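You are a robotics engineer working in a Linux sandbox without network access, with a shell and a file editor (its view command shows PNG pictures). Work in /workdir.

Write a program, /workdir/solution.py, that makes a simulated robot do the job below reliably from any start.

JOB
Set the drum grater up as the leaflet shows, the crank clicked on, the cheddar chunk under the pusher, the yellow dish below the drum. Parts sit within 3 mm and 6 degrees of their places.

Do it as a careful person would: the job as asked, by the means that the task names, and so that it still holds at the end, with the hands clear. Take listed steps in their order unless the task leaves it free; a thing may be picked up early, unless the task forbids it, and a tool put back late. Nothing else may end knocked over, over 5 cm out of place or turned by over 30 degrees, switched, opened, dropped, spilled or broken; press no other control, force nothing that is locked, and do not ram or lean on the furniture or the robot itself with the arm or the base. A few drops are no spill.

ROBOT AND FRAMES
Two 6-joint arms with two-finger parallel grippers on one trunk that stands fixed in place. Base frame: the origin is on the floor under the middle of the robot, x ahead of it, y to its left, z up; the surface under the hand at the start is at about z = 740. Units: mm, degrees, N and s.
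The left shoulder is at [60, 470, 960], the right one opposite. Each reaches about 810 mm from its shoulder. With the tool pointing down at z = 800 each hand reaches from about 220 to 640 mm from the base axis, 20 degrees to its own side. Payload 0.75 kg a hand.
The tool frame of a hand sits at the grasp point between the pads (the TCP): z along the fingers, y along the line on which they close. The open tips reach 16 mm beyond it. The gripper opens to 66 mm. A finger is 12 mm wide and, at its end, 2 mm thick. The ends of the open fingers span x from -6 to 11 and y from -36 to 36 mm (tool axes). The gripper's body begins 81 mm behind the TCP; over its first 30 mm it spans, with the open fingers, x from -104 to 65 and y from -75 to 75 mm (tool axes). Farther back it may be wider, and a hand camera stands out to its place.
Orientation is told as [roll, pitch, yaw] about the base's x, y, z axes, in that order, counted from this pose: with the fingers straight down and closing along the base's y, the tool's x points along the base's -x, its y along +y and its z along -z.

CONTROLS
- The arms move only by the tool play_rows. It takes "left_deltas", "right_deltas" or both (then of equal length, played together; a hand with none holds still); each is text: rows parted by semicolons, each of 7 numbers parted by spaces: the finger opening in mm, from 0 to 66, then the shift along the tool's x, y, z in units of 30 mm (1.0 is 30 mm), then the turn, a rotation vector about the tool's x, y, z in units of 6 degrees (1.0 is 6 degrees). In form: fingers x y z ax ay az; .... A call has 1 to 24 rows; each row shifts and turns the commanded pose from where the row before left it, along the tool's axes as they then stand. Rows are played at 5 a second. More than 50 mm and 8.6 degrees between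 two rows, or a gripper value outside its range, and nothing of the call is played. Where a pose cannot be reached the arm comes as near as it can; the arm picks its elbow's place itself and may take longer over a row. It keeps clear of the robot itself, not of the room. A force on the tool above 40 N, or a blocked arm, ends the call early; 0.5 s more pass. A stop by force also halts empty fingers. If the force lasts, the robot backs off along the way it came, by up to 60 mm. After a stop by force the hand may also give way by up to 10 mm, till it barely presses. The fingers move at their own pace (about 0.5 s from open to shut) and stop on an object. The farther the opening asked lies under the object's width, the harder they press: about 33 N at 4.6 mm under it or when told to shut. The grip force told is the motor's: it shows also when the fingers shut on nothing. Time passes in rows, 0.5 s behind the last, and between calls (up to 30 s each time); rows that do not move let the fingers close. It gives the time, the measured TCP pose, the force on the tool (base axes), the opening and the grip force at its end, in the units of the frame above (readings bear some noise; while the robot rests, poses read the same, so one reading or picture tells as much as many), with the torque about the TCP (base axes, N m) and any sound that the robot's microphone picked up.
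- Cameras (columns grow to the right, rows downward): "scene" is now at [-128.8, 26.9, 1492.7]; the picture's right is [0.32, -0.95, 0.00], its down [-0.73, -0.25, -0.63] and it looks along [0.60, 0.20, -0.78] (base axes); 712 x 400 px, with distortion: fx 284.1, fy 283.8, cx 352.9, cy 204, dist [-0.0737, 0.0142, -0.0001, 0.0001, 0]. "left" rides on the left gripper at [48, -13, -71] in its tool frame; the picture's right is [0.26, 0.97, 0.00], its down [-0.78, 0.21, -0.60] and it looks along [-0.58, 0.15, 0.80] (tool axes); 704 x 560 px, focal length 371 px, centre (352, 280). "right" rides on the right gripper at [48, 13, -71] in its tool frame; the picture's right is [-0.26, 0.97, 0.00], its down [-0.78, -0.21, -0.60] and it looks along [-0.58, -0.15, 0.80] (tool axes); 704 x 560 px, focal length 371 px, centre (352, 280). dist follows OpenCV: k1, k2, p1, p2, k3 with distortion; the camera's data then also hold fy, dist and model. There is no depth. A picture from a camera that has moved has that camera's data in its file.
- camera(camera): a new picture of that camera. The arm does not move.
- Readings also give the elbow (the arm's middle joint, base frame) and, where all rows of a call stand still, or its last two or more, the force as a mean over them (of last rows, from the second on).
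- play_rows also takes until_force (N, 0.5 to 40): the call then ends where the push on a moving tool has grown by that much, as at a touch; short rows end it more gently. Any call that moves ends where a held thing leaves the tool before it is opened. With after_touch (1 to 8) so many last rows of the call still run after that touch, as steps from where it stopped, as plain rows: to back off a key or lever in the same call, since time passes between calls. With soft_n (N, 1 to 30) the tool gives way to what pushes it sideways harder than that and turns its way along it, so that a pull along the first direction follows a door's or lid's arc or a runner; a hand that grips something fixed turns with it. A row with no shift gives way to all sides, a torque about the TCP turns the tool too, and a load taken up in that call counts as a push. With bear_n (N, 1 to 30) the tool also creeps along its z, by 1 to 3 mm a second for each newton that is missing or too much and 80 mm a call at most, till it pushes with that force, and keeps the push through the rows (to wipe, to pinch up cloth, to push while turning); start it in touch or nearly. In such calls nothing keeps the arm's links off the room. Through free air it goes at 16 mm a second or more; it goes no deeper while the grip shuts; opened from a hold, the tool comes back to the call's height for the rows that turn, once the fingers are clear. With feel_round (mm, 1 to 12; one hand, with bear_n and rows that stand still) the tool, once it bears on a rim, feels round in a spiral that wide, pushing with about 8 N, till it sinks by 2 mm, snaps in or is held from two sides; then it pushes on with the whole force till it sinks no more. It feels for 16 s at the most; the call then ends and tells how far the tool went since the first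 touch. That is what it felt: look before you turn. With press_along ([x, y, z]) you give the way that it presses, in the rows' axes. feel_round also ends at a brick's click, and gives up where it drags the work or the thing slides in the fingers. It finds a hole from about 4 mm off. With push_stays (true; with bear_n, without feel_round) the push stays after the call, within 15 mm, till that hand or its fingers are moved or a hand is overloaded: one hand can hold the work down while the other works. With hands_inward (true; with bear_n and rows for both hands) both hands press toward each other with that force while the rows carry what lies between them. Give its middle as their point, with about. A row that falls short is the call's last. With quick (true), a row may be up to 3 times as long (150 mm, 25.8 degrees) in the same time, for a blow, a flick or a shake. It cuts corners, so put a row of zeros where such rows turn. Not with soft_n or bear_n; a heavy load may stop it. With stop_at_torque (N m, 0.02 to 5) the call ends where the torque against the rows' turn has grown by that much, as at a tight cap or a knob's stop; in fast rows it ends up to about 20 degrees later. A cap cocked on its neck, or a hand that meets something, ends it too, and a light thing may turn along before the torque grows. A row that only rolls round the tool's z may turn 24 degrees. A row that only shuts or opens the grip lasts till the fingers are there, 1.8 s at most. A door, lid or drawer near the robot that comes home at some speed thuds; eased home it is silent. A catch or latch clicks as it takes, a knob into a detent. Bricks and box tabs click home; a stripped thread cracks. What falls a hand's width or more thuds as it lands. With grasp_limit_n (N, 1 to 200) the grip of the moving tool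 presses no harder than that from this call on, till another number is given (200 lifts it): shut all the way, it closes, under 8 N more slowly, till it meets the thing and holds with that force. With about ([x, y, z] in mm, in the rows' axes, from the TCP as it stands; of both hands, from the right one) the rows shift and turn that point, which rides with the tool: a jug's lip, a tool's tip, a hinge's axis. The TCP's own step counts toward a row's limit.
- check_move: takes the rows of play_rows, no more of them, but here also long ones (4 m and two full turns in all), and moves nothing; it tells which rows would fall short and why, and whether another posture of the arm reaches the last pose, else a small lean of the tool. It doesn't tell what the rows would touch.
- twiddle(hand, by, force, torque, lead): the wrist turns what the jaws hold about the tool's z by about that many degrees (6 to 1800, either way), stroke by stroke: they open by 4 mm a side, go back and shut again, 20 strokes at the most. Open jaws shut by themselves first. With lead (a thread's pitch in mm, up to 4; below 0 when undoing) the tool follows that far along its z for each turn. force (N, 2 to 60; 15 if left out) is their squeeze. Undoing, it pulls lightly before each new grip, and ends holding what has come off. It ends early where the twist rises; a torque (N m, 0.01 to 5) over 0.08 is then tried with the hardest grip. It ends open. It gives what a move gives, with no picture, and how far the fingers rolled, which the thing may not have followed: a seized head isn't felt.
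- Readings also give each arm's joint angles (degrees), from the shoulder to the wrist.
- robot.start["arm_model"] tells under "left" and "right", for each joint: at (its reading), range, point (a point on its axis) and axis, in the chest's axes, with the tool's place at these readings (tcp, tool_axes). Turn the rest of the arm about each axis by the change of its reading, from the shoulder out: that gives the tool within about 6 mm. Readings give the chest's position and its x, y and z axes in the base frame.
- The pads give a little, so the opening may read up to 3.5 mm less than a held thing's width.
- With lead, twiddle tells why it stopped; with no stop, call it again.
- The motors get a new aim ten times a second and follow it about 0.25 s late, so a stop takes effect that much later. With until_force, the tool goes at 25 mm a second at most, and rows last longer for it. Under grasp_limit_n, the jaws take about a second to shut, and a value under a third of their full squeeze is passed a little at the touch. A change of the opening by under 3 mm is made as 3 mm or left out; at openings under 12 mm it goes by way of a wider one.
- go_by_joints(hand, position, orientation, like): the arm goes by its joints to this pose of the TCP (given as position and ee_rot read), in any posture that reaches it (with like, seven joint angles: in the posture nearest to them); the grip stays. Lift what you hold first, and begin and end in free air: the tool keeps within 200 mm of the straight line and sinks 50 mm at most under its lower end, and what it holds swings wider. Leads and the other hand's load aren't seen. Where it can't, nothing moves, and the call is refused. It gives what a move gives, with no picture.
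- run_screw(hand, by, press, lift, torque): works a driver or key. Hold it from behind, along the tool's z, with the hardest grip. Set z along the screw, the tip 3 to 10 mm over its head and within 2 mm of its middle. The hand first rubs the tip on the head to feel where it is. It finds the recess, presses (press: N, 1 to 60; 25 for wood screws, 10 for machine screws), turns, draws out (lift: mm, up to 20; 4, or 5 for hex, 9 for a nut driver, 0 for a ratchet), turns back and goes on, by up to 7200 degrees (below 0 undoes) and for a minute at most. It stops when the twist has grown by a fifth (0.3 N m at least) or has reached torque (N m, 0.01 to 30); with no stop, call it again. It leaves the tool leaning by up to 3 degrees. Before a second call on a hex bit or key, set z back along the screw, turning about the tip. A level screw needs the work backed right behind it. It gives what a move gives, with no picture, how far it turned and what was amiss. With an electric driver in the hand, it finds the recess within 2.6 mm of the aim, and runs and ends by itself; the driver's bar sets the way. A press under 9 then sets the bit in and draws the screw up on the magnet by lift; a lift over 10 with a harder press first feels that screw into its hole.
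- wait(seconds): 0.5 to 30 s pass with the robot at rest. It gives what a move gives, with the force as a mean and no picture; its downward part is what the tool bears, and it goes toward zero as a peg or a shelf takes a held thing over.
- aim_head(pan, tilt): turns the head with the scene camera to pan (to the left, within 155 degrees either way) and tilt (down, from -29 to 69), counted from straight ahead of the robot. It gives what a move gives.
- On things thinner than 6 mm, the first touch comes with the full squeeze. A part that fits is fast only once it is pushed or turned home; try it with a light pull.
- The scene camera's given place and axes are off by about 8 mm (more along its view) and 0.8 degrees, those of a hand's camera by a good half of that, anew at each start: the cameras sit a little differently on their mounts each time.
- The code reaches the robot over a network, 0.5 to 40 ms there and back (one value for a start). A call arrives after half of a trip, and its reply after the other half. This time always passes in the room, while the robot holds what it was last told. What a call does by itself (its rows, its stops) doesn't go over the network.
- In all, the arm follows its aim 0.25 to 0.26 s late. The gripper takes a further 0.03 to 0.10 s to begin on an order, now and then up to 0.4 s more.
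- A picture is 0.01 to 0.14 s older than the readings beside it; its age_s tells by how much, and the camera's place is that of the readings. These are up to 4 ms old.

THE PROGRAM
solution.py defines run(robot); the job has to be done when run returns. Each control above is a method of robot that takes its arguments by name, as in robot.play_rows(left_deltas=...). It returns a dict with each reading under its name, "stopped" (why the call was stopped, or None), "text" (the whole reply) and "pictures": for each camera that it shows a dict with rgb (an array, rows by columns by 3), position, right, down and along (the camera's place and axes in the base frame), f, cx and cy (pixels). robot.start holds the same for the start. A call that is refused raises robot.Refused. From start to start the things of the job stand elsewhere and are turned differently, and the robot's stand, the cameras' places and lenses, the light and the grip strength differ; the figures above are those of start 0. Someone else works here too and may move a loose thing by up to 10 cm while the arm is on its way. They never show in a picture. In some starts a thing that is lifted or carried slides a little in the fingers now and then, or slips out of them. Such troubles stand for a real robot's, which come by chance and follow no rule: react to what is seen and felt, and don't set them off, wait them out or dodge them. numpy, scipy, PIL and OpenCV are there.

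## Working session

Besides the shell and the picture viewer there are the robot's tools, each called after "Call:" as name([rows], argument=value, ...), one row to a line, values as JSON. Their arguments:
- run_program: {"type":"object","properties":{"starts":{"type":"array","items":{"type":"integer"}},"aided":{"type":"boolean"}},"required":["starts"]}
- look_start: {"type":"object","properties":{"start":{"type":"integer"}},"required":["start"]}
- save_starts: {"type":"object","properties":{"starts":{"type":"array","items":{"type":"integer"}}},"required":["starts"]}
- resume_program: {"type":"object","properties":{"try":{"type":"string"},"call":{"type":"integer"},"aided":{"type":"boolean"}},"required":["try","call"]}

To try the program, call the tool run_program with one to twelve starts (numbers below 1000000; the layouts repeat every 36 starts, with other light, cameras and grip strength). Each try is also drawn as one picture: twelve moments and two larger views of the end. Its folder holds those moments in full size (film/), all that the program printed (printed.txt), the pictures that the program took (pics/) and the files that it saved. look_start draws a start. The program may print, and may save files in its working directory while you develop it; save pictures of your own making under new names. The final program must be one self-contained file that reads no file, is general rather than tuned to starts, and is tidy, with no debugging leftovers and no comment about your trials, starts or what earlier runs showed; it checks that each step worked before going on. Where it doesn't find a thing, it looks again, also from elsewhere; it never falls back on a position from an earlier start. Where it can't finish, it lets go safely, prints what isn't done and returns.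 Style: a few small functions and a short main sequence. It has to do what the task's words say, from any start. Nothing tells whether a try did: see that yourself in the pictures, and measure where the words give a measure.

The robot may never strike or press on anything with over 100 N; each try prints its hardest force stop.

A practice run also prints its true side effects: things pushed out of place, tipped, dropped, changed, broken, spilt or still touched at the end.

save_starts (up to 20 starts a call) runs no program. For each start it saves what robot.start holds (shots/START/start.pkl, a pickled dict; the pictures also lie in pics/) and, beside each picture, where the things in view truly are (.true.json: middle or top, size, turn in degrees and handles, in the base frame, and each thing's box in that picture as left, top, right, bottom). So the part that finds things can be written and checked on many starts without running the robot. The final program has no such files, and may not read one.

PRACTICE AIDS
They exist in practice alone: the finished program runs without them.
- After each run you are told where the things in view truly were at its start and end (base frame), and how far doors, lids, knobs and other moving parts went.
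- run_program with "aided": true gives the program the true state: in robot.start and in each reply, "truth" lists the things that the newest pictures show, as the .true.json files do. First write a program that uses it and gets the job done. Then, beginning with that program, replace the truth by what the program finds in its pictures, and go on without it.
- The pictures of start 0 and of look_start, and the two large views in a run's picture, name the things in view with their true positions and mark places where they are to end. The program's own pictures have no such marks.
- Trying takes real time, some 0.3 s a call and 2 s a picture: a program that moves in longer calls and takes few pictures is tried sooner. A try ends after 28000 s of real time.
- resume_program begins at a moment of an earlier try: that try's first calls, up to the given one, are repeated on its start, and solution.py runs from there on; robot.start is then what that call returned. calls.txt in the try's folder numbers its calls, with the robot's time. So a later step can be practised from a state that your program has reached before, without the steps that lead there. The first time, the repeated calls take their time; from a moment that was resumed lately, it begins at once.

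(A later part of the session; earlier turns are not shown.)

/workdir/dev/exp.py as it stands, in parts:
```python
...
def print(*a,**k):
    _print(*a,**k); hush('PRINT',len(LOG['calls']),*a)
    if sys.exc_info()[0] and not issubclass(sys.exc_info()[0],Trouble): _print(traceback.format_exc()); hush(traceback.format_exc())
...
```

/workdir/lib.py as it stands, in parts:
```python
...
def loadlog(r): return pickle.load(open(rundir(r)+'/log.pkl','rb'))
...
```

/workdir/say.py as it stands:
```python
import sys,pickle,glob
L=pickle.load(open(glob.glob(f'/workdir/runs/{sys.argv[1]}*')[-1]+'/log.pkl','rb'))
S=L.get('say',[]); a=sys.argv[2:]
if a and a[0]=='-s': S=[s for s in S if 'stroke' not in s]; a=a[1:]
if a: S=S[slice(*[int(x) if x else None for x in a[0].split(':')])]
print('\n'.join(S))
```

Call:
run_program(starts=[173,174,175,176,178,181])

```text
start 173: the program ran to its end; ended at 1358 s after 616 calls; force stops 0; side effects: none; picture: runs/048_start173/film.png
truly, at the start (base frame, mm): grater base middle [522.0, -24.0, 760.0], turned 84.0 degrees; grater column middle [298.0, 337.0, 777.0], turned -168.0 degrees; grater housing middle [523.0, 154.0, 790.0], turned 7.0 degrees; shredding drum middle [455.0, 270.0, 795.0], turned -108.0 degrees; cheddar chunk middle [317.0, -8.0, 761.0], turned 177.0 degrees; feed chute middle [380.0, -93.0, 770.0], turned 23.0 degrees; food pusher middle [410.0, -181.0, 773.0], turned 171.0 degrees; yellow dish middle [355.0, 228.0, 761.0], turned -2.0 degrees; grater crank middle [512.0, -223.0, 752.0], turned 0.0 degrees; cinnamon tin middle [435.0, 370.0, 748.0], turned 0.0 degrees; leaflet middle [741.0, 37.0, 873.0], turned -78.0 degrees; yellow mailer right inner wall middle [390.0, 477.0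, 741.0], turned to 0.0 degrees (shut 90.0, open 0.0)
truly, at the end (base frame, mm): grater base middle [522.0, -24.0, 760.0], turned 84.0 degrees; grater column middle [527.0, 16.0, 793.0], turned 84.0 degrees; grater housing middle [527.0, 16.0, 861.0], turned 84.0 degrees; shredding drum middle [527.0, 16.0, 865.0], turned -6.0 degrees; cheddar chunk middle [527.0, 16.0, 914.0], turned -96.0 degrees; feed chute middle [527.0, 16.0, 930.0], turned 84.0 degrees; food pusher middle [528.0, 16.0, 968.0], turned -96.0 degrees; yellow dish middle [517.0, -73.0, 777.0], turned 83.0 degrees; grater crank middle [535.0, 80.0, 831.0], turned -9.0 degrees; cinnamon tin middle [435.0, 370.0, 748.0], turned 0.0 degrees; yellow mailer right inner wall middle [390.0, 477.0, 741.0], turned to 0.0 degrees (shut 90.0, open 0.0); yellow mailer right wall top middle [390.0, 509.0, 741.0], turned to 0.0 degrees (shut 90.0, open 0.0); yellow mailer right outer wall middle [390.0, 542.0, 741.0], turned to -0.0 degrees (shut 90.0, open 0.0); yellow mailer right back ear middle [472.0, 552.0, 741.0], turned to 0.0 degrees (shut 90.0, open 0.0); yellow mailer right front ear middle [308.0, 551.0, 741.0], turned to -0.0 degrees (shut 90.0, open 0.0); yellow mailer right lid wing middle [556.0, 562.0, 741.0], turned to 0.0 degrees (shut 90.0, open 0.0)
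truly, parts that move: yellow mailer right inner wall turns from 90 (shut) to 0 (open) degrees: 0 at the start, 0 to 0 on the way, 0 at the end; yellow mailer right wall top turns from 90 (shut) to 0 (open) degrees: 0 at the start, 0 to 0 on the way, 0 at the end; yellow mailer right outer wall turns from 90 (shut) to 0 (open) degrees: -0 at the start, -0 to -0 on the way, -0 at the end; yellow mailer right back ear turns from 90 (shut) to 0 (open) degrees: 0 at the start, 0 to 0 on the way, 0 at the end; yellow mailer right front ear turns from 90 (shut) to 0 (open) degrees: -0 at the start, -0 to -0 on the way, -0 at the end; yellow mailer right lid wing turns from 90 (shut) to 0 (open) degrees: 0 at the start, 0 to 0 on the way, 0 at the end; yellow mailer front wall turns from 90 (shut) to 0 (open) degrees: 0 at the start, 0 to 0 on the way, 0 at the end; yellow mailer lid turns from 90 (shut) to 0 (open) degrees: -0 at the start, -0 to -0 on the way, -0 at the end
Looking again: cannot make out the housing.
Looking again: the crank did not click.

start 174: the program ran to its end; ended at 1054 s after 502 calls; force stops 0; side effects: none; picture: runs/048_start174/film.png
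truly, at the start (base frame, mm): grater base middle [485.0, 20.0, 760.0], turned -90.0 degrees; grater column middle [577.0, -8.0, 777.0], turned -82.0 degrees; grater housing middle [516.0, 217.0, 790.0], turned 125.0 degrees; shredding drum middle [329.0, 0.0, 795.0], turned -18.0 degrees; cheddar chunk middle [338.0, 101.0, 761.0], turned 166.0 degrees; feed chute middle [587.0, -122.0, 770.0], turned -88.0 degrees; food pusher middle [408.0, -202.0, 773.0], turned -20.0 degrees; yellow dish middle [343.0, 259.0, 761.0], turned 126.0 degrees; grater crank middle [555.0, -219.0, 752.0], turned 47.0 degrees; cinnamon tin middle [435.0, 370.0, 748.0], turned 0.0 degrees
truly, at the end (base frame, mm): grater base middle [485.0, 20.0, 760.0], turned -90.0 degrees; grater column middle [485.0, -20.0, 793.0], turned -90.0 degrees; grater housing middle [485.0, -20.0, 861.0], turned -89.0 degrees; shredding drum middle [485.0, -19.0, 865.0], turned 8.0 degrees; cheddar chunk middle [484.0, -19.0, 914.0], turned -89.0 degrees; feed chute middle [486.0, -21.0, 930.0], turned -89.0 degrees; food pusher middle [485.0, -21.0, 968.0], turned 91.0 degrees; yellow dish middle [486.0, 70.0, 777.0], turned -145.0 degrees; grater crank middle [486.0, -83.0, 831.0], turned 177.0 degrees; cinnamon tin middle [435.0, 370.0, 748.0], turned 0.0 degrees; yellow mailer right inner wall middle [390.0, 477.0, 741.0], turned to 0.0 degrees (shut 90.0, open 0.0); yellow mailer right wall top middle [390.0, 509.0, 741.0], turned to 0.0 degrees (shut 90.0, open 0.0); yellow mailer right outer wall middle [390.0, 542.0, 741.0], turned to -0.0 degrees (shut 90.0, open 0.0); yellow mailer right back ear middle [472.0, 552.0, 741.0], turned to 0.0 degrees (shut 90.0, open 0.0); yellow mailer right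 front ear middle [308.0, 551.0, 741.0], turned to -0.0 degrees (shut 90.0, open 0.0); yellow mailer right lid wing middle [556.0, 562.0, 741.0], turned to 0.0 degrees (shut 90.0, open 0.0)
truly, parts that move: yellow mailer right inner wall turns from 90 (shut) to 0 (open) degrees: 0 at the start, 0 to 0 on the way, 0 at the end; yellow mailer right wall top turns from 90 (shut) to 0 (open) degrees: 0 at the start, 0 to 0 on the way, 0 at the end; yellow mailer right outer wall turns from 90 (shut) to 0 (open) degrees: -0 at the start, -0 to -0 on the way, -0 at the end; yellow mailer right back ear turns from 90 (shut) to 0 (open) degrees: 0 at the start, 0 to 0 on the way, 0 at the end; yellow mailer right front ear turns from 90 (shut) to 0 (open) degrees: -0 at the start, -0 to -0 on the way, -0 at the end; yellow mailer right lid wing turns from 90 (shut) to 0 (open) degrees: 0 at the start, 0 to 0 on the way, 0 at the end; yellow mailer front wall turns from 90 (shut) to 0 (open) degrees: 0 at the start, 0 to 0 on the way, 0 at the end

start 175: the program ran to its end; ended at 989 s after 483 calls; force stops 0; side effects: none; picture: runs/048_start175/film.png
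truly, at the start (base frame, mm): grater base middle [485.0, 120.0, 760.0], turned -90.0 degrees; grater column middle [487.0, -36.0, 777.0], turned 107.0 degrees; grater housing middle [635.0, 408.0, 790.0], turned 141.0 degrees; shredding drum middle [377.0, 156.0, 795.0], turned 61.0 degrees; cheddar chunk middle [355.0, 255.0, 761.0], turned 53.0 degrees; feed chute middle [373.0, -1.0, 770.0], turned 177.0 degrees; food pusher middle [345.0, -74.0, 773.0], turned 90.0 degrees; yellow dish middle [355.0, 383.0, 761.0], turned 178.0 degrees; grater crank middle [469.0, -103.0, 752.0], turned -175.0 degrees; cinnamon tin middle [435.0, 470.0, 748.0], turned 0.0 degrees; yellow mailer right inner wall middle [391.0, 577.0, 741.0], turned to 0.0 degrees (shut 90.0, open 0.0)
truly, at the end (base frame, mm): grater base middle [485.0, 120.0, 760.0], turned -90.0 degrees; grater column middle [485.0, 80.0, 793.0], turned 90.0 degrees; grater housing middle [485.0, 80.0, 861.0], turned -90.0 degrees; shredding drum middle [485.0, 81.0, 865.0], turned 0.0 degrees; cheddar chunk middle [486.0, 80.0, 914.0], turned 90.0 degrees; feed chute middle [484.0, 81.0, 930.0], turned -90.0 degrees; food pusher middle [485.0, 81.0, 968.0], turned 91.0 degrees; yellow dish middle [486.0, 169.0, 777.0], turned -91.0 degrees; grater crank middle [486.0, 17.0, 831.0], turned 1.0 degrees; cinnamon tin middle [435.0, 470.0, 748.0], turned 0.0 degrees; yellow mailer right inner wall middle [391.0, 577.0, 741.0], turned to 0.0 degrees (shut 90.0, open 0.0); yellow mailer right wall top middle [391.0, 609.0, 741.0], turned to 0.0 degrees (shut 90.0, open 0.0); yellow mailer right outer wall middle [391.0, 642.0, 741.0], turned to -0.0 degrees (shut 90.0, open 0.0); yellow mailer right back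 ear middle [473.0, 651.0, 741.0], turned to 0.0 degrees (shut 90.0, open 0.0); yellow mailer right front ear middle [308.0, 651.0, 741.0], turned to -0.0 degrees (shut 90.0, open 0.0)
truly, parts that move: yellow mailer right inner wall turns from 90 (shut) to 0 (open) degrees: 0 at the start, 0 to 0 on the way, 0 at the end; yellow mailer right wall top turns from 90 (shut) to 0 (open) degrees: 0 at the start, 0 to 0 on the way, 0 at the end; yellow mailer right outer wall turns from 90 (shut) to 0 (open) degrees: -0 at the start, -0 to -0 on the way, -0 at the end; yellow mailer right back ear turns from 90 (shut) to 0 (open) degrees: 0 at the start, 0 to 0 on the way, 0 at the end; yellow mailer right front ear turns from 90 (shut) to 0 (open) degrees: -0 at the start, -0 to -0 on the way, -0 at the end; yellow mailer right lid wing turns from 90 (shut) to 0 (open) degrees: 0 at the start, 0 to 0 on the way, 0 at the end; yellow mailer lid turns from 90 (shut) to 0 (open) degrees: -0 at the start, -0 to -0 on the way, -0 at the end

start 176: the program ran to its end; ended at 1120 s after 535 calls; force stops 1, the hardest at 100 N; side effects: none; picture: runs/048_start176/film.png
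truly, at the start (base frame, mm): grater base middle [535.0, 120.0, 760.0], turned -91.0 degrees; grater column middle [383.0, -42.0, 777.0], turned 87.0 degrees; grater housing middle [608.0, 305.0, 790.0], turned 84.0 degrees; shredding drum middle [362.0, 177.0, 795.0], turned 156.0 degrees; cheddar chunk middle [439.0, 39.0, 761.0], turned -101.0 degrees; feed chute middle [367.0, -122.0, 770.0], turned 123.0 degrees; food pusher middle [540.0, -32.0, 773.0], turned -94.0 degrees; yellow dish middle [433.0, 301.0, 761.0], turned -155.0 degrees; grater crank middle [463.0, -95.0, 752.0], turned 129.0 degrees; cinnamon tin middle [485.0, 470.0, 748.0], turned 0.0 degrees
truly, at the end (base frame, mm): grater base middle [535.0, 120.0, 760.0], turned -91.0 degrees; grater column middle [535.0, 80.0, 793.0], turned 88.0 degrees; grater housing middle [535.0, 80.0, 861.0], turned -93.0 degrees; shredding drum middle [535.0, 81.0, 865.0], turned 177.0 degrees; cheddar chunk middle [534.0, 79.0, 914.0], turned -93.0 degrees; feed chute middle [534.0, 80.0, 930.0], turned 87.0 degrees; food pusher middle [534.0, 80.0, 968.0], turned -92.0 degrees; yellow dish middle [534.0, 171.0, 777.0], turned -62.0 degrees; grater crank middle [532.0, 17.0, 831.0], turned 24.0 degrees; cinnamon tin middle [485.0, 470.0, 748.0], turned 0.0 degrees; yellow mailer right inner wall middle [441.0, 577.0, 741.0], turned to 0.0 degrees (shut 90.0, open 0.0); yellow mailer right wall top middle [441.0, 609.0, 741.0], turned to 0.0 degrees (shut 90.0, open 0.0); yellow mailer right outer wall middle [441.0, 642.0, 741.0], turned to -0.0 degrees (shut 90.0, open 0.0); yellow mailer right front ear middle [358.0, 651.0, 741.0], turned to -0.0 degrees (shut 90.0, open 0.0); yellow mailer right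 back ear middle [523.0, 651.0, 741.0], turned to 0.0 degrees (shut 90.0, open 0.0)
truly, parts that move: yellow mailer right inner wall turns from 90 (shut) to 0 (open) degrees: 0 at the start, 0 to 0 on the way, 0 at the end; yellow mailer right wall top turns from 90 (shut) to 0 (open) degrees: 0 at the start, 0 to 0 on the way, 0 at the end; yellow mailer right outer wall turns from 90 (shut) to 0 (open) degrees: -0 at the start, -0 to -0 on the way, -0 at the end; yellow mailer right front ear turns from 90 (shut) to 0 (open) degrees: -0 at the start, -0 to -0 on the way, -0 at the end; yellow mailer right back ear turns from 90 (shut) to 0 (open) degrees: 0 at the start, 0 to 0 on the way, 0 at the end; yellow mailer right lid wing turns from 90 (shut) to 0 (open) degrees: 0 at the start, 0 to 0 on the way, 0 at the end
Looking again: stopped in row 5 (right hand): the force on the tool passed its limit at 100 N (the readings are from after the stop); the commanded pose is now the measured one.

start 178: the program ran to its end; ended at 1012 s after 478 calls; force stops 0; side effects: none; picture: runs/048_start178/film.png
truly, at the start (base frame, mm): grater base middle [494.0, 11.0, 760.0], turned 92.0 degrees; grater column middle [311.0, -239.0, 777.0], turned 58.0 degrees; grater housing middle [350.0, 97.0, 790.0], turned 120.0 degrees; shredding drum middle [413.0, 245.0, 795.0], turned 78.0 degrees; cheddar chunk middle [325.0, -133.0, 761.0], turned 72.0 degrees; feed chute middle [294.0, -9.0, 770.0], turned -87.0 degrees; food pusher middle [394.0, -188.0, 773.0], turned 48.0 degrees; yellow dish middle [303.0, 291.0, 761.0], turned -57.0 degrees; grater crank middle [505.0, -200.0, 752.0], turned -68.0 degrees; cinnamon tin middle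 [435.0, 320.0, 748.0], turned 0.0 degrees; leaflet middle [744.0, 64.0, 873.0], turned -84.0 degrees; yellow mailer right inner wall middle [390.0, 427.0, 741.0], turned to 0.0 degrees (shut 90.0, open 0.0)
truly, at the end (base frame, mm): grater base middle [494.0, 11.0, 760.0], turned 92.0 degrees; grater column middle [492.0, 51.0, 793.0], turned -87.0 degrees; grater housing middle [492.0, 51.0, 861.0], turned 93.0 degrees; shredding drum middle [492.0, 52.0, 865.0], turned -177.0 degrees; cheddar chunk middle [493.0, 51.0, 914.0], turned 93.0 degrees; feed chute middle [492.0, 51.0, 930.0], turned -87.0 degrees; food pusher middle [493.0, 51.0, 968.0], turned 93.0 degrees; yellow dish middle [496.0, -37.0, 777.0], turned -3.0 degrees; grater crank middle [490.0, 116.0, 831.0], turned 2.0 degrees; cinnamon tin middle [435.0, 320.0, 748.0], turned 0.0 degrees; yellow mailer right inner wall middle [390.0, 427.0, 741.0], turned to 0.0 degrees (shut 90.0, open 0.0); yellow mailer right wall top middle [390.0, 459.0, 741.0], turned to 0.0 degrees (shut 90.0, open 0.0); yellow mailer right outer wall middle [390.0, 492.0, 741.0], turned to -0.0 degrees (shut 90.0, open 0.0); yellow mailer right back ear middle [472.0, 502.0, 741.0], turned to 0.0 degrees (shut 90.0, open 0.0); yellow mailer right front ear middle [308.0, 501.0, 741.0], turned to -0.0 degrees (shut 90.0, open 0.0); yellow mailer right lid wing middle [556.0, 512.0, 741.0], turned to 0.0 degrees (shut 90.0, open 0.0)
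truly, parts that move: yellow mailer right inner wall turns from 90 (shut) to 0 (open) degrees: 0 at the start, 0 to 0 on the way, 0 at the end; yellow mailer right wall top turns from 90 (shut) to 0 (open) degrees: 0 at the start, 0 to 0 on the way, 0 at the end; yellow mailer right outer wall turns from 90 (shut) to 0 (open) degrees: -0 at the start, -0 to -0 on the way, -0 at the end; yellow mailer right back ear turns from 90 (shut) to 0 (open) degrees: 0 at the start, 0 to 0 on the way, 0 at the end; yellow mailer right front ear turns from 90 (shut) to 0 (open) degrees: -0 at the start, -0 to -0 on the way, -0 at the end; yellow mailer right lid wing turns from 90 (shut) to 0 (open) degrees: 0 at the start, 0 to 0 on the way, 0 at the end; yellow mailer front wall turns from 90 (shut) to 0 (open) degrees: 0 at the start, 0 to 0 on the way, 0 at the end; yellow mailer lid turns from 90 (shut) to 0 (open) degrees: -0 at the start, -0 to -0 on the way, -0 at the end
Looking again: stopped in row 5 (left hand): the held thing left the tool; the commanded pose is now the measured one.

start 181: the program ran to its end; ended at 1042 s after 478 calls; force stops 0; side effects: none; picture: runs/048_start181/film.png
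truly, at the start (base frame, mm): grater base middle [549.0, -22.0, 760.0], turned -84.0 degrees; grater column middle [354.0, 157.0, 777.0], turned -64.0 degrees; grater housing middle [558.0, 200.0, 790.0], turned -60.0 degrees; shredding drum middle [406.0, -11.0, 795.0], turned -11.0 degrees; cheddar chunk middle [355.0, -172.0, 761.0], turned -59.0 degrees; feed chute middle [520.0, -180.0, 770.0], turned 23.0 degrees; food pusher middle [319.0, -77.0, 773.0], turned 166.0 degrees; yellow dish middle [382.0, 303.0, 761.0], turned -5.0 degrees; grater crank middle [616.0, -220.0, 752.0], turned 111.0 degrees; cinnamon tin middle [485.0, 320.0, 748.0], turned 0.0 degrees; yellow mailer right inner wall middle [441.0, 427.0, 741.0], turned to 0.0 degrees (shut 90.0, open 0.0); yellow mailer right wall top middle [441.0, 459.0, 741.0], turned to 0.0 degrees (shut 90.0, open 0.0); yellow mailer right front ear middle [358.0, 501.0, 741.0], turned to -0.0 degrees (shut 90.0, open 0.0)
truly, at the end (base frame, mm): grater base middle [549.0, -22.0, 760.0], turned -84.0 degrees; grater column middle [553.0, -62.0, 793.0], turned -85.0 degrees; grater housing middle [553.0, -62.0, 861.0], turned -85.0 degrees; shredding drum middle [553.0, -62.0, 865.0], turned 8.0 degrees; cheddar chunk middle [553.0, -63.0, 914.0], turned -85.0 degrees; feed chute middle [553.0, -62.0, 930.0], turned -85.0 degrees; food pusher middle [553.0, -61.0, 968.0], turned 95.0 degrees; yellow dish middle [544.0, 27.0, 777.0], turned 172.0 degrees; grater crank middle [559.0, -125.0, 831.0], turned 15.0 degrees; yellow mailer right inner wall middle [441.0, 427.0, 741.0], turned to 0.0 degrees (shut 90.0, open 0.0); cinnamon tin middle [485.0, 320.0, 748.0], turned 0.0 degrees; yellow mailer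 right wall top middle [441.0, 459.0, 741.0], turned to 0.0 degrees (shut 90.0, open 0.0); yellow mailer right outer wall middle [441.0, 492.0, 741.0], turned to -0.0 degrees (shut 90.0, open 0.0); yellow mailer right front ear middle [358.0, 501.0, 741.0], turned to -0.0 degrees (shut 90.0, open 0.0); yellow mailer right back ear middle [523.0, 501.0, 741.0], turned to 0.0 degrees (shut 90.0, open 0.0); yellow mailer front wall middle [357.0, 610.0, 741.0], turned to 0.0 degrees (shut 90.0, open 0.0)
truly, parts that move: yellow mailer right inner wall turns from 90 (shut) to 0 (open) degrees: 0 at the start, 0 to 0 on the way, 0 at the end; yellow mailer right wall top turns from 90 (shut) to 0 (open) degrees: 0 at the start, 0 to 0 on the way, 0 at the end; yellow mailer right front ear turns from 90 (shut) to 0 (open) degrees: -0 at the start, -0 to -0 on the way, -0 at the end; yellow mailer right outer wall turns from 90 (shut) to 0 (open) degrees: -0 at the start, -0 to -0 on the way, -0 at the end; yellow mailer right back ear turns from 90 (shut) to 0 (open) degrees: 0 at the start, 0 to 0 on the way, 0 at the end; yellow mailer front wall turns from 90 (shut) to 0 (open) degrees: 0 at the start, 0 to 0 on the way, 0 at the end; yellow mailer right lid wing turns from 90 (shut) to 0 (open) degrees: 0 at the start, 0 to 0 on the way, 0 at the end
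Looking again: cannot make out the housing.
```

```bash
cd /workdir && ls runs/048_start176 && python3 say.py 048_start176 | grep -v ^parts | cut -c1-170 | grep -n -B14 -A14 "passed its limit" | head -70
```

```text
calls.txt
film
film.png
log.pkl
pics
printed.txt
solution.py
63-plan crank right 24 tilt 4 4 w 18.9 sk 0 at 3.0 15.0 9.4 to [370. -40. 752.]
64- [192] hold crank True 18.1 q0.97 -1.0 -0.1 -1.2 0.3 0.1 1.0
65- [194] hold crank True 18.1 q0.99 -1.0 -0.2 -1.1 0.4 0.0 0.9
66-[199 t=414] == down
67-plan crank left 124 tilt 42 45 w 22.0 sk 0 at 68.2 4.2 42.5 to [369.  63. 740.]
68- [211] hold crank True 20.6 q0.87 0.6 0.1 -0.0 -0.3 -0.3 0.4
69- [213] hold crank True 20.6 q0.97 0.8 0.0 -0.1 -0.4 -1.1 0.4
70-[218 t=450] == down
71-plan crank right 0 tilt 30 60 w 24.2 sk 0 at -1.4 0.0 20.4 to [533.  45. 865.]
72- [231] hold crank True 23.1 q0.98 1.9 -0.0 0.9 0.5 0.1 0.3
73- [235] hold crank True 23.1 q0.95 2.3 0.0 0.5 0.4 -3.3 0.8
74-[235 t=485] == fetched crank
75- [242] lined -15.9 1.9 17.5 0.4 -9.7 0.4 sd 0.4 0.5 0.2 0.5 0.3 1.5
76-guide drum left 0 tilt 21 sk 0
77:[257] TEXT stopped in row 5 (right hand): the force on the tool passed its limit at 100 N (the readings are from after the stop); the commanded pose is now the measured o
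78:PRINT 257 Looking again: stopped in row 5 (right hand): the force on the tool passed its limit at 100 N (the readings are from after the stop); the commanded pose is now 
79- [258] hold drum True 55.0 q0.72 1.0 0.0 1.8 0.0 0.7 0.1
80- [262] hold crank False 22.9 q1.00 11.1 -0.0 -0.9 -0.3 -33.5 0.2
81-plan crank right 265 tilt 70 3 w 24.2 sk 0 at 14.5 0.1 18.3 to [ 462. -124.  740.]
82- [265] hold crank False 22.8 q0.96 12.1 -0.0 1.4 0.3 -52.1 0.7
83- [266] hold crank True 22.8 q1.00 12.2 -0.0 1.4 0.4 -52.2 0.8
84- [267] hold crank True 22.8 q0.99 12.2 -0.0 1.4 0.5 -52.3 0.8
85- [268] hold crank True 22.8 q0.99 12.2 -0.0 1.4 0.6 -52.2 0.8
86-[273 t=558] == laid
87-[298 t=634] == survey
88-  turn drum lead 95
89-plan crank right 2 tilt 30 60 w 24.2 sk 0 at 6.6 0.0 17.4 to [533.  47. 865.]
90- [310] hold crank True 23.2 q1.00 -0.2 0.0 -0.4 0.6 0.5 -0.6
91- [313] hold crank True 23.2 q0.98 -0.1 0.1 -0.6 0.5 1.2 -0.7
92-[313 t=667] == fetched crank
```

```bash
cd /workdir && python3 say.py 048_start173 | grep -v ^parts | cut -c1-170 | sed -n '/fetched crank/,/== crank/p'
```

```text
[270 t=635] == fetched crank
 [275] lined 4.0 1.2 24.1 0.0 -0.6 0.5 sd 0.4 0.4 0.3 0.5 0.3 1.5
guide drum right 0 tilt 30 sk 0
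  [290] stroke 11.6 F0: 0.3 -1.0 11.6 0.1 0.0 -0.4 | 5.7 -1.5 0.0
  [291] stroke 6.6 F0: 0.5 -0.8 10.7 -0.0 -0.2 -0.3 | 0.4 0.7 -0.3
  [292] stroke 5.7 F2.5: 0.1 0.2 1.7 0.6 -0.2 0.2 | -3.0 1.6 -1.6
  [293] stroke -1.0 F0: 0.1 0.1 1.5 0.3 0.1 -0.0 | -2.0 1.3 -0.5
 [294] hold crank True 23.0 q0.87 -0.2 0.1 -0.6 0.1 -0.8 0.0
[298] TEXT stopped in row 9 (left hand): the arm was blocked; the commanded pose is now the measured one stopped in row 9 (left hand): the arm was blocked; the commanded 
[299] TEXT stopped in row 8 (left hand): the arm was blocked; the commanded pose is now the measured one stopped in row 8 (left hand): the arm was blocked; the commanded 
[300] TEXT stopped in row 7 (left hand): the arm was blocked; the commanded pose is now the measured one stopped in row 7 (left hand): the arm was blocked; the commanded 
PRINT 300 Looking again: the crank did not click.
 [301] hold drum False 54.6 q0.72 2.6 -0.1 -6.1 0.2 0.6 0.2
 [303] DRAWN OUT drum
plan drum right 62 tilt 30 40 w 55.6 sk 0 at 0.1 6.2 6.8 to [ 513. -226.  768.]
 [305] hold drum True 54.7 q0.73 2.2 0.0 -5.4 0.4 0.0 0.7
[310 t=717] == down
 [312] hold crank True 23.1 q0.83 -0.1 0.0 -1.0 1.0 3.0 -0.7
plan crank left 4 tilt 47 41 w 24.2 sk 0 at -6.8 0.2 15.3 to [453. 145. 740.]
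 [314] hold crank True 23.1 q0.78 -0.1 0.0 -1.3 1.3 5.1 -1.3
[319 t=734] == down
[344 t=809] == survey
  turn drum lead 5
  turn drum lead 5
  turn drum lead 14
plan drum right 1 tilt 16 44 w 55.6 sk 0 at 7.1 7.1 7.0 to [517. -42. 865.]
 [361] hold drum True 54.5 q0.73 0.1 -0.1 0.6 -0.1 0.4 0.3
 [363] hold drum True 54.5 q0.74 0.5 -0.1 0.2 -0.0 0.1 0.2
[363 t=850] == fetched drum
 [367] lined 1.5 -2.2 -84.5 -0.1 -0.2 0.2 sd 0.4 0.4 0.3 0.2 0.3 1.0
  [372] stroke 73.5 F0: 0.2 -0.3 -74.2 0.3 0.2 0.2 | 0.7 0.5 -1.8
  [373] stroke 69.2 F0: -0.4 -0.0 -69.7 0.1 0.1 -0.1 | -0.5 -0.9 -1.4
  [374] stroke 64.7 F0: -0.5 -0.1 -64.8 0.1 0.3 0.0 | -0.5 -1.5 -2.0
  [375] stroke 59.8 F0: -0.6 0.5 -61.7 0.4 0.0 0.1 | -3.8 -5.2 -1.3
  [376] stroke 56.7 F0: -0.4 0.2 -57.1 0.2 0.2 0.1 | -2.6 -2.5 -1.0
  [377] stroke 52.1 F0: 0.2 0.4 -52.5 0.3 0.3 0.0 | -1.2 -1.9 -0.7
  [378] stroke 47.5 F0: -0.2 0.9 -48.1 0.4 0.2 -0.0 | 0.8 -1.2 -2.0
  [379] stroke 43.1 F0: -0.7 0.5 -43.0 0.3 0.4 0.1 | 0.8 0.5 -1.3
  [380] stroke 38.0 F0: -0.2 0.4 -38.2 0.3 0.4 -0.1 | 0.6 1.1 -2.4
  [381] stroke 33.2 F0: -0.1 0.2 -33.2 0.3 0.3 0.1 | 0.4 -0.2 -1.7
  [382] stroke 28.2 F0: -0.7 1.1 -29.0 0.4 0.3 -0.1 | -1.7 -4.0 -1.6
  [383] stroke 24.0 F0: -0.9 0.6 -22.3 0.1 0.5 0.0 | 3.8 6.0 -2.7
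  [384] stroke 17.3 F0: -1.1 1.0 -17.6 0.1 0.3 -0.0 | 1.5 0.8 -1.1
  [385] stroke 12.6 F0: -0.5 0.6 -12.5 0.2 0.4 -0.0 | 3.0 3.9 -1.2
  [386] stroke 7.5 F0: -0.5 0.2 -6.9 0.3 0.4 0.0 | 0.6 -0.3 -1.7
  [387] stroke 1.9 F0: -0.5 0.4 -1.0 0.3 0.4 -0.0 | 5.3 6.1 -1.6
 [388] hold drum True 54.5 q0.78 0.0 -0.2 0.5 -0.0 0.8 0.3
 [392] seated drum 0.1 0.1 -0.5 0.1 0.1 0.2
[392 t=897] == drum
  turn drum lead 81
plan crank left 3 tilt 44 45 w 24.2 sk 0 at -7.8 -0.0 15.5 to [526.  54. 865.]
 [408] hold crank True 23.1 q0.77 0.4 -0.1 0.8 0.6 -0.0 -1.0
 [410] hold crank True 23.0 q0.84 2.3 -0.0 3.0 -0.0 -0.5 -0.7
[410 t=941] == fetched crank
 [415] lined -1.4 0.7 20.3 0.0 0.9 2.0 sd 0.4 0.4 0.3 0.5 0.3 1.5
guide drum right 0 tilt 32 sk 0
  [432] stroke 11.5 F0: 0.3 -0.9 13.4 -0.2 -0.1 0.2 | 1.8 -0.7 -0.8
  [433] stroke 8.4 F0: 0.3 -0.8 12.7 -0.4 -0.2 0.2 | -2.2 1.7 -1.9
  [434] stroke 7.7 F2.5: 0.5 -0.8 2.8 0.5 0.3 -0.2 | 6.8 -4.1 -0.3
  [435] stroke -1.0 F0: 0.2 -0.2 2.4 -0.2 -0.2 0.2 | -10.2 6.9 -2.1
  [436] stroke -1.0 F2.5: 0.1 -0.5 2.0 -0.5 -0.2 0.2 | -2.8 2.6 -1.9
 [437] hold crank True 23.0 q0.83 2.4 0.0 3.4 -0.3 -1.7 -0.7
[438] TEXT None heard: snap
  turn crank lead 1401
hangs -1.7
[445 t=1009] == crank
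```

```bash
cd /workdir && python3 - <<'E'
from lib import *
L=loadlog('048_start176')
for n,name,kw,r in L['calls']:
    if 232<=n<=262:
        print(n,name,kw.get('camera') or [(k[:1],len(v.split(';'))) for k,v in kw.items() if 'deltas' in k],'R',r['right_position'],r['right_ee_rot'],r['right_force'],'L',r['left_position'],r['left_force'])
for t in L['tracks']:
    p=L['pics'][t[0]]
    if 235<=p['n']<=262 and t[1] in('crank','drum','housing'): print(p['n'],p['camera'],t[1],t[2] and round(float(t[2]),2),end=' | ')
E
python3 show.py 048_start176 235-262 - 0.7 3
```

```text
232 play_rows [('r', 24)] R [449.0, 26.1, 967.9] [45.4, 1.5, 6.6] [-2.5, -2.2, 0.2] L [397.1, 376.5, 1067.6] [0.1, -0.3, 0.4]
233 play_rows [('r', 24)] R [534.0, -18.1, 885.2] [4.8, 62.4, -85.7] [1.0, 0.8, 12.3] L [397.1, 376.5, 1067.6] [0.1, -1.0, -0.1]
234 play_rows [('r', 2)] R [534.0, -18.1, 885.3] [4.9, 62.4, -85.7] [0.4, 0.5, 7.8] L [397.1, 376.5, 1067.6] [0.5, 0.6, -0.3]Traceback (most recent call last):
  File "<stdin>", line 5, in <module>
KeyError: 'right_position'
Traceback (most recent call last):
  File "/workdir/show.py", line 3, in <module>
    r=sys.argv[1]; L=loadlog(r); part=sys.argv[3] if len(sys.argv)>3 else '-'; size=int(sys.argv[4]) if len(sys.argv)>4 else 400; cols=int(sys.argv[5]) if len(sys.argv)>5 else 3
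                                                                                    ~~~^^^^^^^^^^^^^
ValueError: invalid literal for int() with base 10: '0.7'
```

View /workdir/v/a.png

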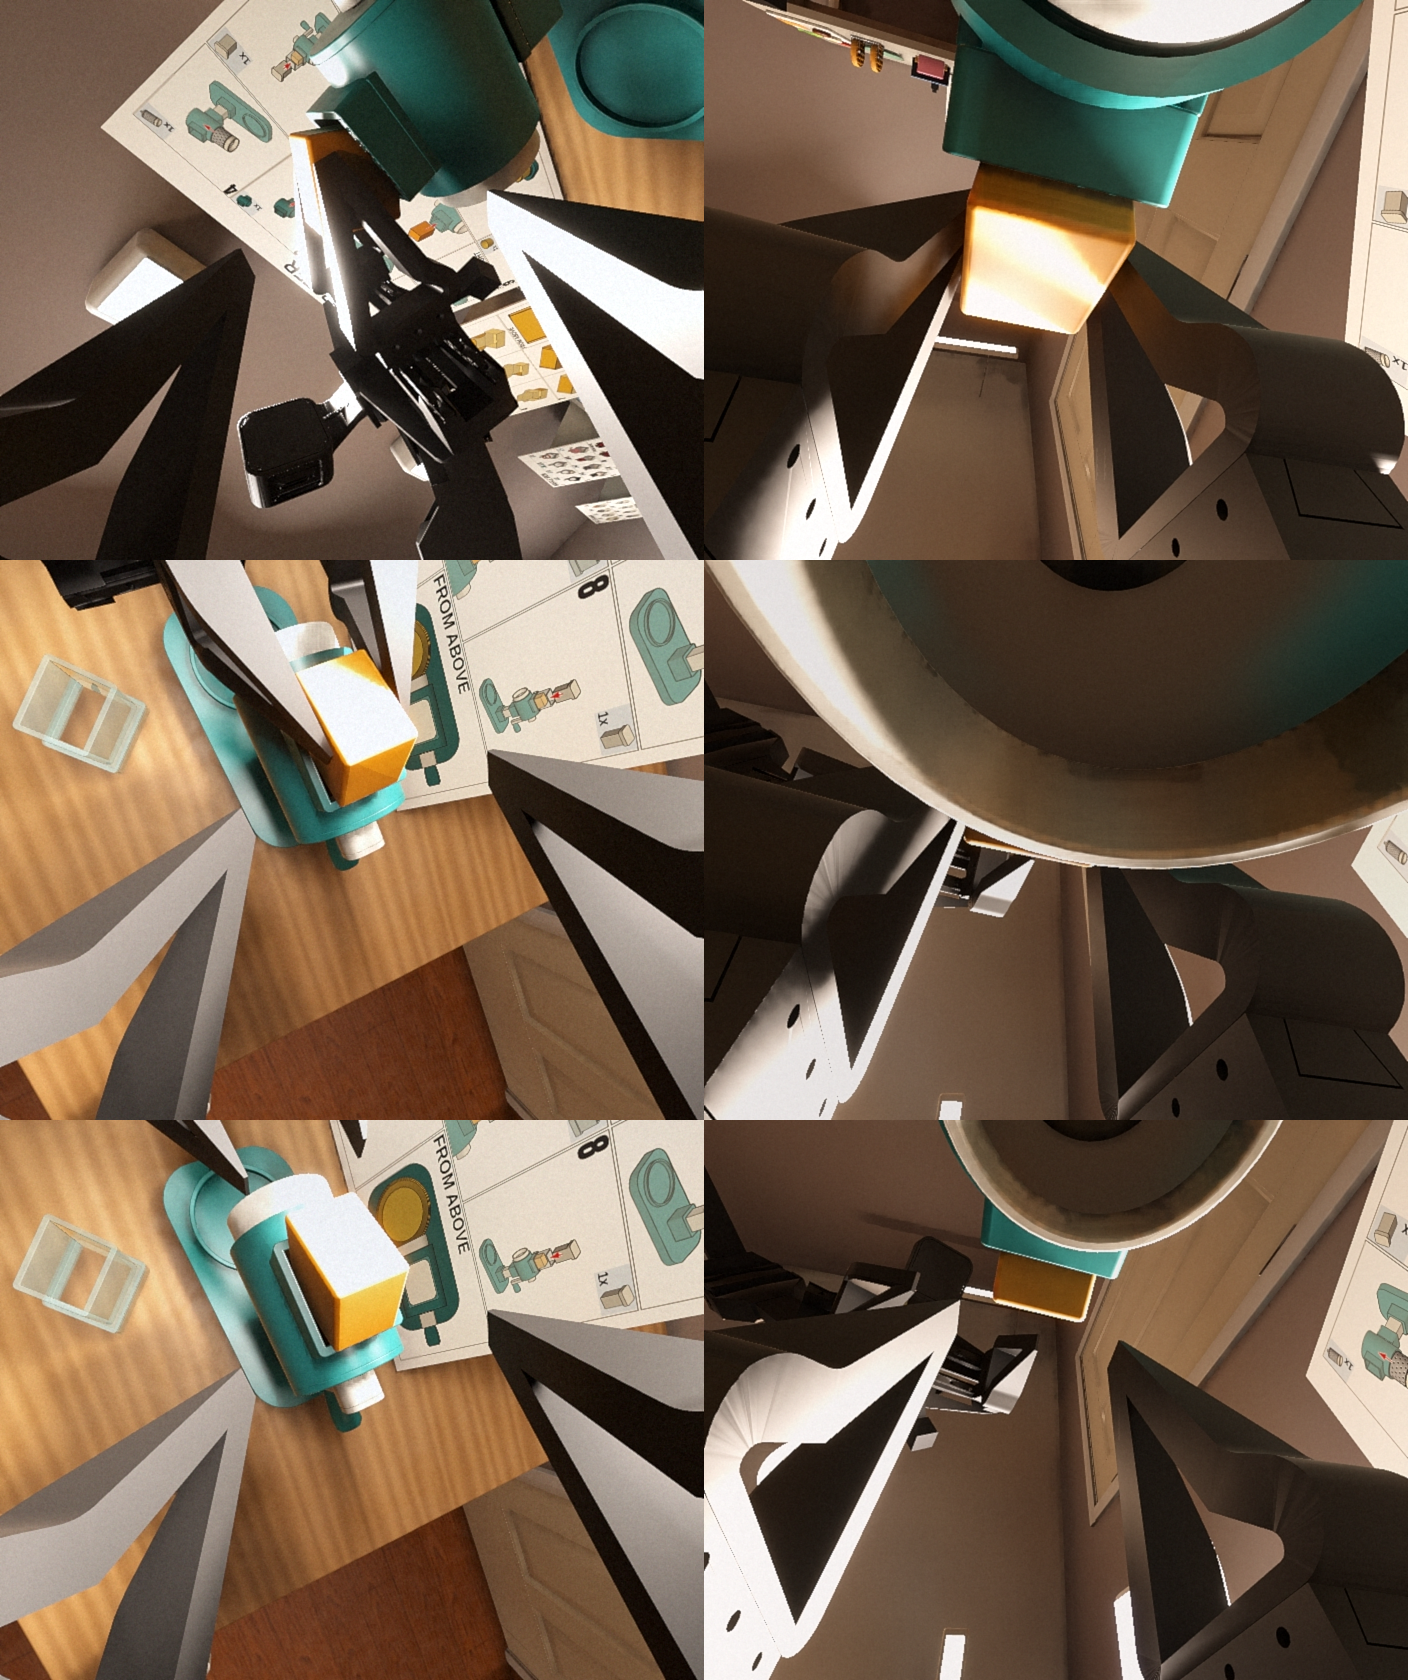

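```bash
cd /workdir && python3 - <<'E'
from lib import *
L=loadlog('048_start176')
for n,name,kw,r in L['calls']:
    if 235<=n<=262 and 'right_position' in r:
        print(n,[(k[:1],len(v.split(';'))) for k,v in kw.items() if 'deltas' in k],'R',r['right_position'],r['right_ee_rot'],r['right_force'],'L',r['left_position'],r['left_force'])
        if n==257: print(kw, r['text'][:700])
for t in L['tracks']:
    p=L['pics'][t[0]]
    if 235<=p['n']<=262 and t[1] in('crank','drum','housing'): print(p['n'],p['camera'],t[1],t[2] and round(float(t[2]),2),end=' | ')
E
python3 show.py 048_start176 235-262 - 400 4
```

```text
236 [('r', 6)] R [533.0, 0.3, 882.5] [7.5, 65.2, -82.8] [8.8, 6.2, 13.0] L [397.1, 376.5, 1067.6] [0.1, -1.1, -0.3]
237 [('l', 21)] R [532.9, 0.1, 882.5] [7.2, 65.3, -83.2] [6.4, 5.0, 13.8] L [463.0, 31.7, 911.6] [-0.4, 0.7, -2.0]
239 [('l', 24)] R [532.7, -0.0, 882.4] [7.1, 65.3, -83.3] [5.3, 4.9, 12.8] L [511.6, 84.7, 956.5] [-11.8, 8.2, -2.0]
240 [('l', 12)] R [532.6, -0.0, 882.4] [7.1, 65.3, -83.3] [4.9, 3.2, 13.2] L [533.1, 88.4, 940.5] [2.7, -1.3, -0.5]
243 [('l', 24)] R [532.5, -0.1, 882.1] [7.0, 65.3, -83.4] [3.0, 2.5, 14.2] L [529.3, 121.4, 1013.9] [10.6, -6.4, 1.5]
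244 [('l', 16)] R [532.4, -0.1, 882.1] [7.0, 65.3, -83.4] [2.8, 2.6, 13.2] L [520.1, 144.9, 927.8] [-1.9, 1.4, -1.4]
246 [('l', 7)] R [532.3, -0.1, 882.1] [7.0, 65.3, -83.4] [2.2, 3.0, 13.2] L [527.2, 136.7, 894.9] [-2.1, 2.7, -2.4]
248 [('l', 5)] R [532.2, -0.1, 882.0] [6.9, 65.3, -83.4] [2.4, 3.3, 13.6] L [533.7, 132.1, 884.0] [2.2, -0.7, -0.9]
249 [('l', 4)] R [532.2, -0.1, 882.0] [6.9, 65.3, -83.4] [2.2, 2.6, 13.2] L [532.4, 127.7, 879.2] [-0.3, 0.1, -0.3]
250 [('l', 4)] R [532.2, -0.1, 882.0] [6.9, 65.3, -83.4] [1.6, 2.9, 13.7] L [531.8, 129.6, 873.6] [1.0, -1.7, -1.0]
251 [('l', 4)] R [532.1, -0.1, 882.0] [6.9, 65.3, -83.4] [1.0, 2.2, 13.2] L [533.2, 130.0, 878.5] [-5.2, 2.9, -1.4]
252 [('l', 2)] R [532.1, -0.0, 882.0] [6.9, 65.3, -83.4] [2.2, 2.1, 13.0] L [533.0, 130.0, 878.5] [-2.2, 0.1, 0.4]
255 [('r', 16)] R [529.2, 5.3, 877.1] [15.0, 76.5, -74.9] [-0.1, 2.0, 17.4] L [533.3, 130.2, 878.5] [-0.8, 1.4, 0.4]
256 [('r', 5)] R [531.1, 6.9, 876.3] [13.2, 76.7, -76.9] [-1.5, 1.5, 23.5] L [534.5, 131.5, 878.5] [-0.9, 1.2, 0.5]
257 [('r', 5)] R [531.0, -15.2, 814.9] [1.9, 71.0, -88.6] [-4.0, -3.5, 2.5] L [534.8, 131.4, 878.7] [0.2, -0.3, 0.9]
{'right_deltas': '0.00000 -0.70319 -0.03056 -0.06121 -0.00934 -0.26354 0.18494;0.00000 -0.23551 -0.00909 -0.02132 -0.00152 -0.13163 0.01699;0.00000 0.00000 0.00000 -0.00000 -0.00000 0.00000 0.00000;0.00000 0.00000 0.00000 0.00000 -0.00000 0.00000 -0.00000;0.00000 0.46694 0.01617 0.01994 0.00383 0.13078 -0.15652'} t: 525.9
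left_position: [534.8, 131.4, 878.7]
left_ee_rot: [14.8, -17.3, -91.6]
left_force: [0.2, -0.3, 0.9]
left_wrist_torque: [-0.09, 0.0, -0.03]
left_finger_gap: 55.0
left_grip_force: 28.3
left_joint angles: [33.3, 36.6, 0.0, 73.3, 8.4, 48.6, -60.4]
left_elbow: [250.0, 344.9, 1165.1]
right_position: [531.0, -15.2, 814.9]
right_ee_rot: [1.9, 71.0, -88.6]
right_force: [-4.0, -3.5, 2.5]
right_wrist_torque: [-0.4, -0.04, -0.1]
right_finger_gap: 22.9
right_grip_force: 28.1
right_joint angles: [29.6, 61.6, 0.0, 63.0, 90.2, 54.8, 59.7]
right_elbow: [314.0, -326.1, 1049.9]
right joints allow a turn about the tool's z of: [110.0, -230.0]
chest position: [-0.2, -0.1, 960.0]
chest axes: [[1.0, 0.0, 
259 [('l', 2)] R [530.9, -15.1, 814.9] [2.1, 70.9, -88.3] [-4.9, -4.0, 1.3] L [535.0, 131.7, 878.7] [0.4, 0.9, 0.4]
260 [('l', 9)] R [530.2, -14.5, 814.9] [2.2, 70.9, -88.1] [-4.1, -2.7, 1.0] L [522.1, 146.4, 928.2] [7.3, -4.1, 0.0]
261 [('l', 18)] R [530.0, -14.1, 815.0] [2.3, 70.9, -88.0] [-2.6, -2.5, 0.4] L [398.5, 379.6, 1066.9] [-0.7, -0.1, -1.1]
235 right crank 0.95 | 238 left drum 0.82 | 238 left crank 0.31 | 238 left housing 0.89 | 241 left drum 0.98 | 241 left crank 0.84 | 241 left housing 0.96 | 242 right drum None | 242 right crank 0.99 | 242 right housing 0.99 | 245 left drum 0.62 | 245 left housing 0.89 | 245 left crank None | 247 left drum 0.63 | 247 left housing 0.95 | 247 left crank None | 253 left drum 0.74 | 253 left housing 0.9 | 253 left crank None | 254 right housing 0.99 | 254 right drum None | 254 right crank 0.99 | 258 left drum 0.71 | 258 left drum 0.71 | 258 left drum 0.7 | 258 left drum 0.72 | 262 right crank 0.29 | 262 right crank 1.0 | 
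```

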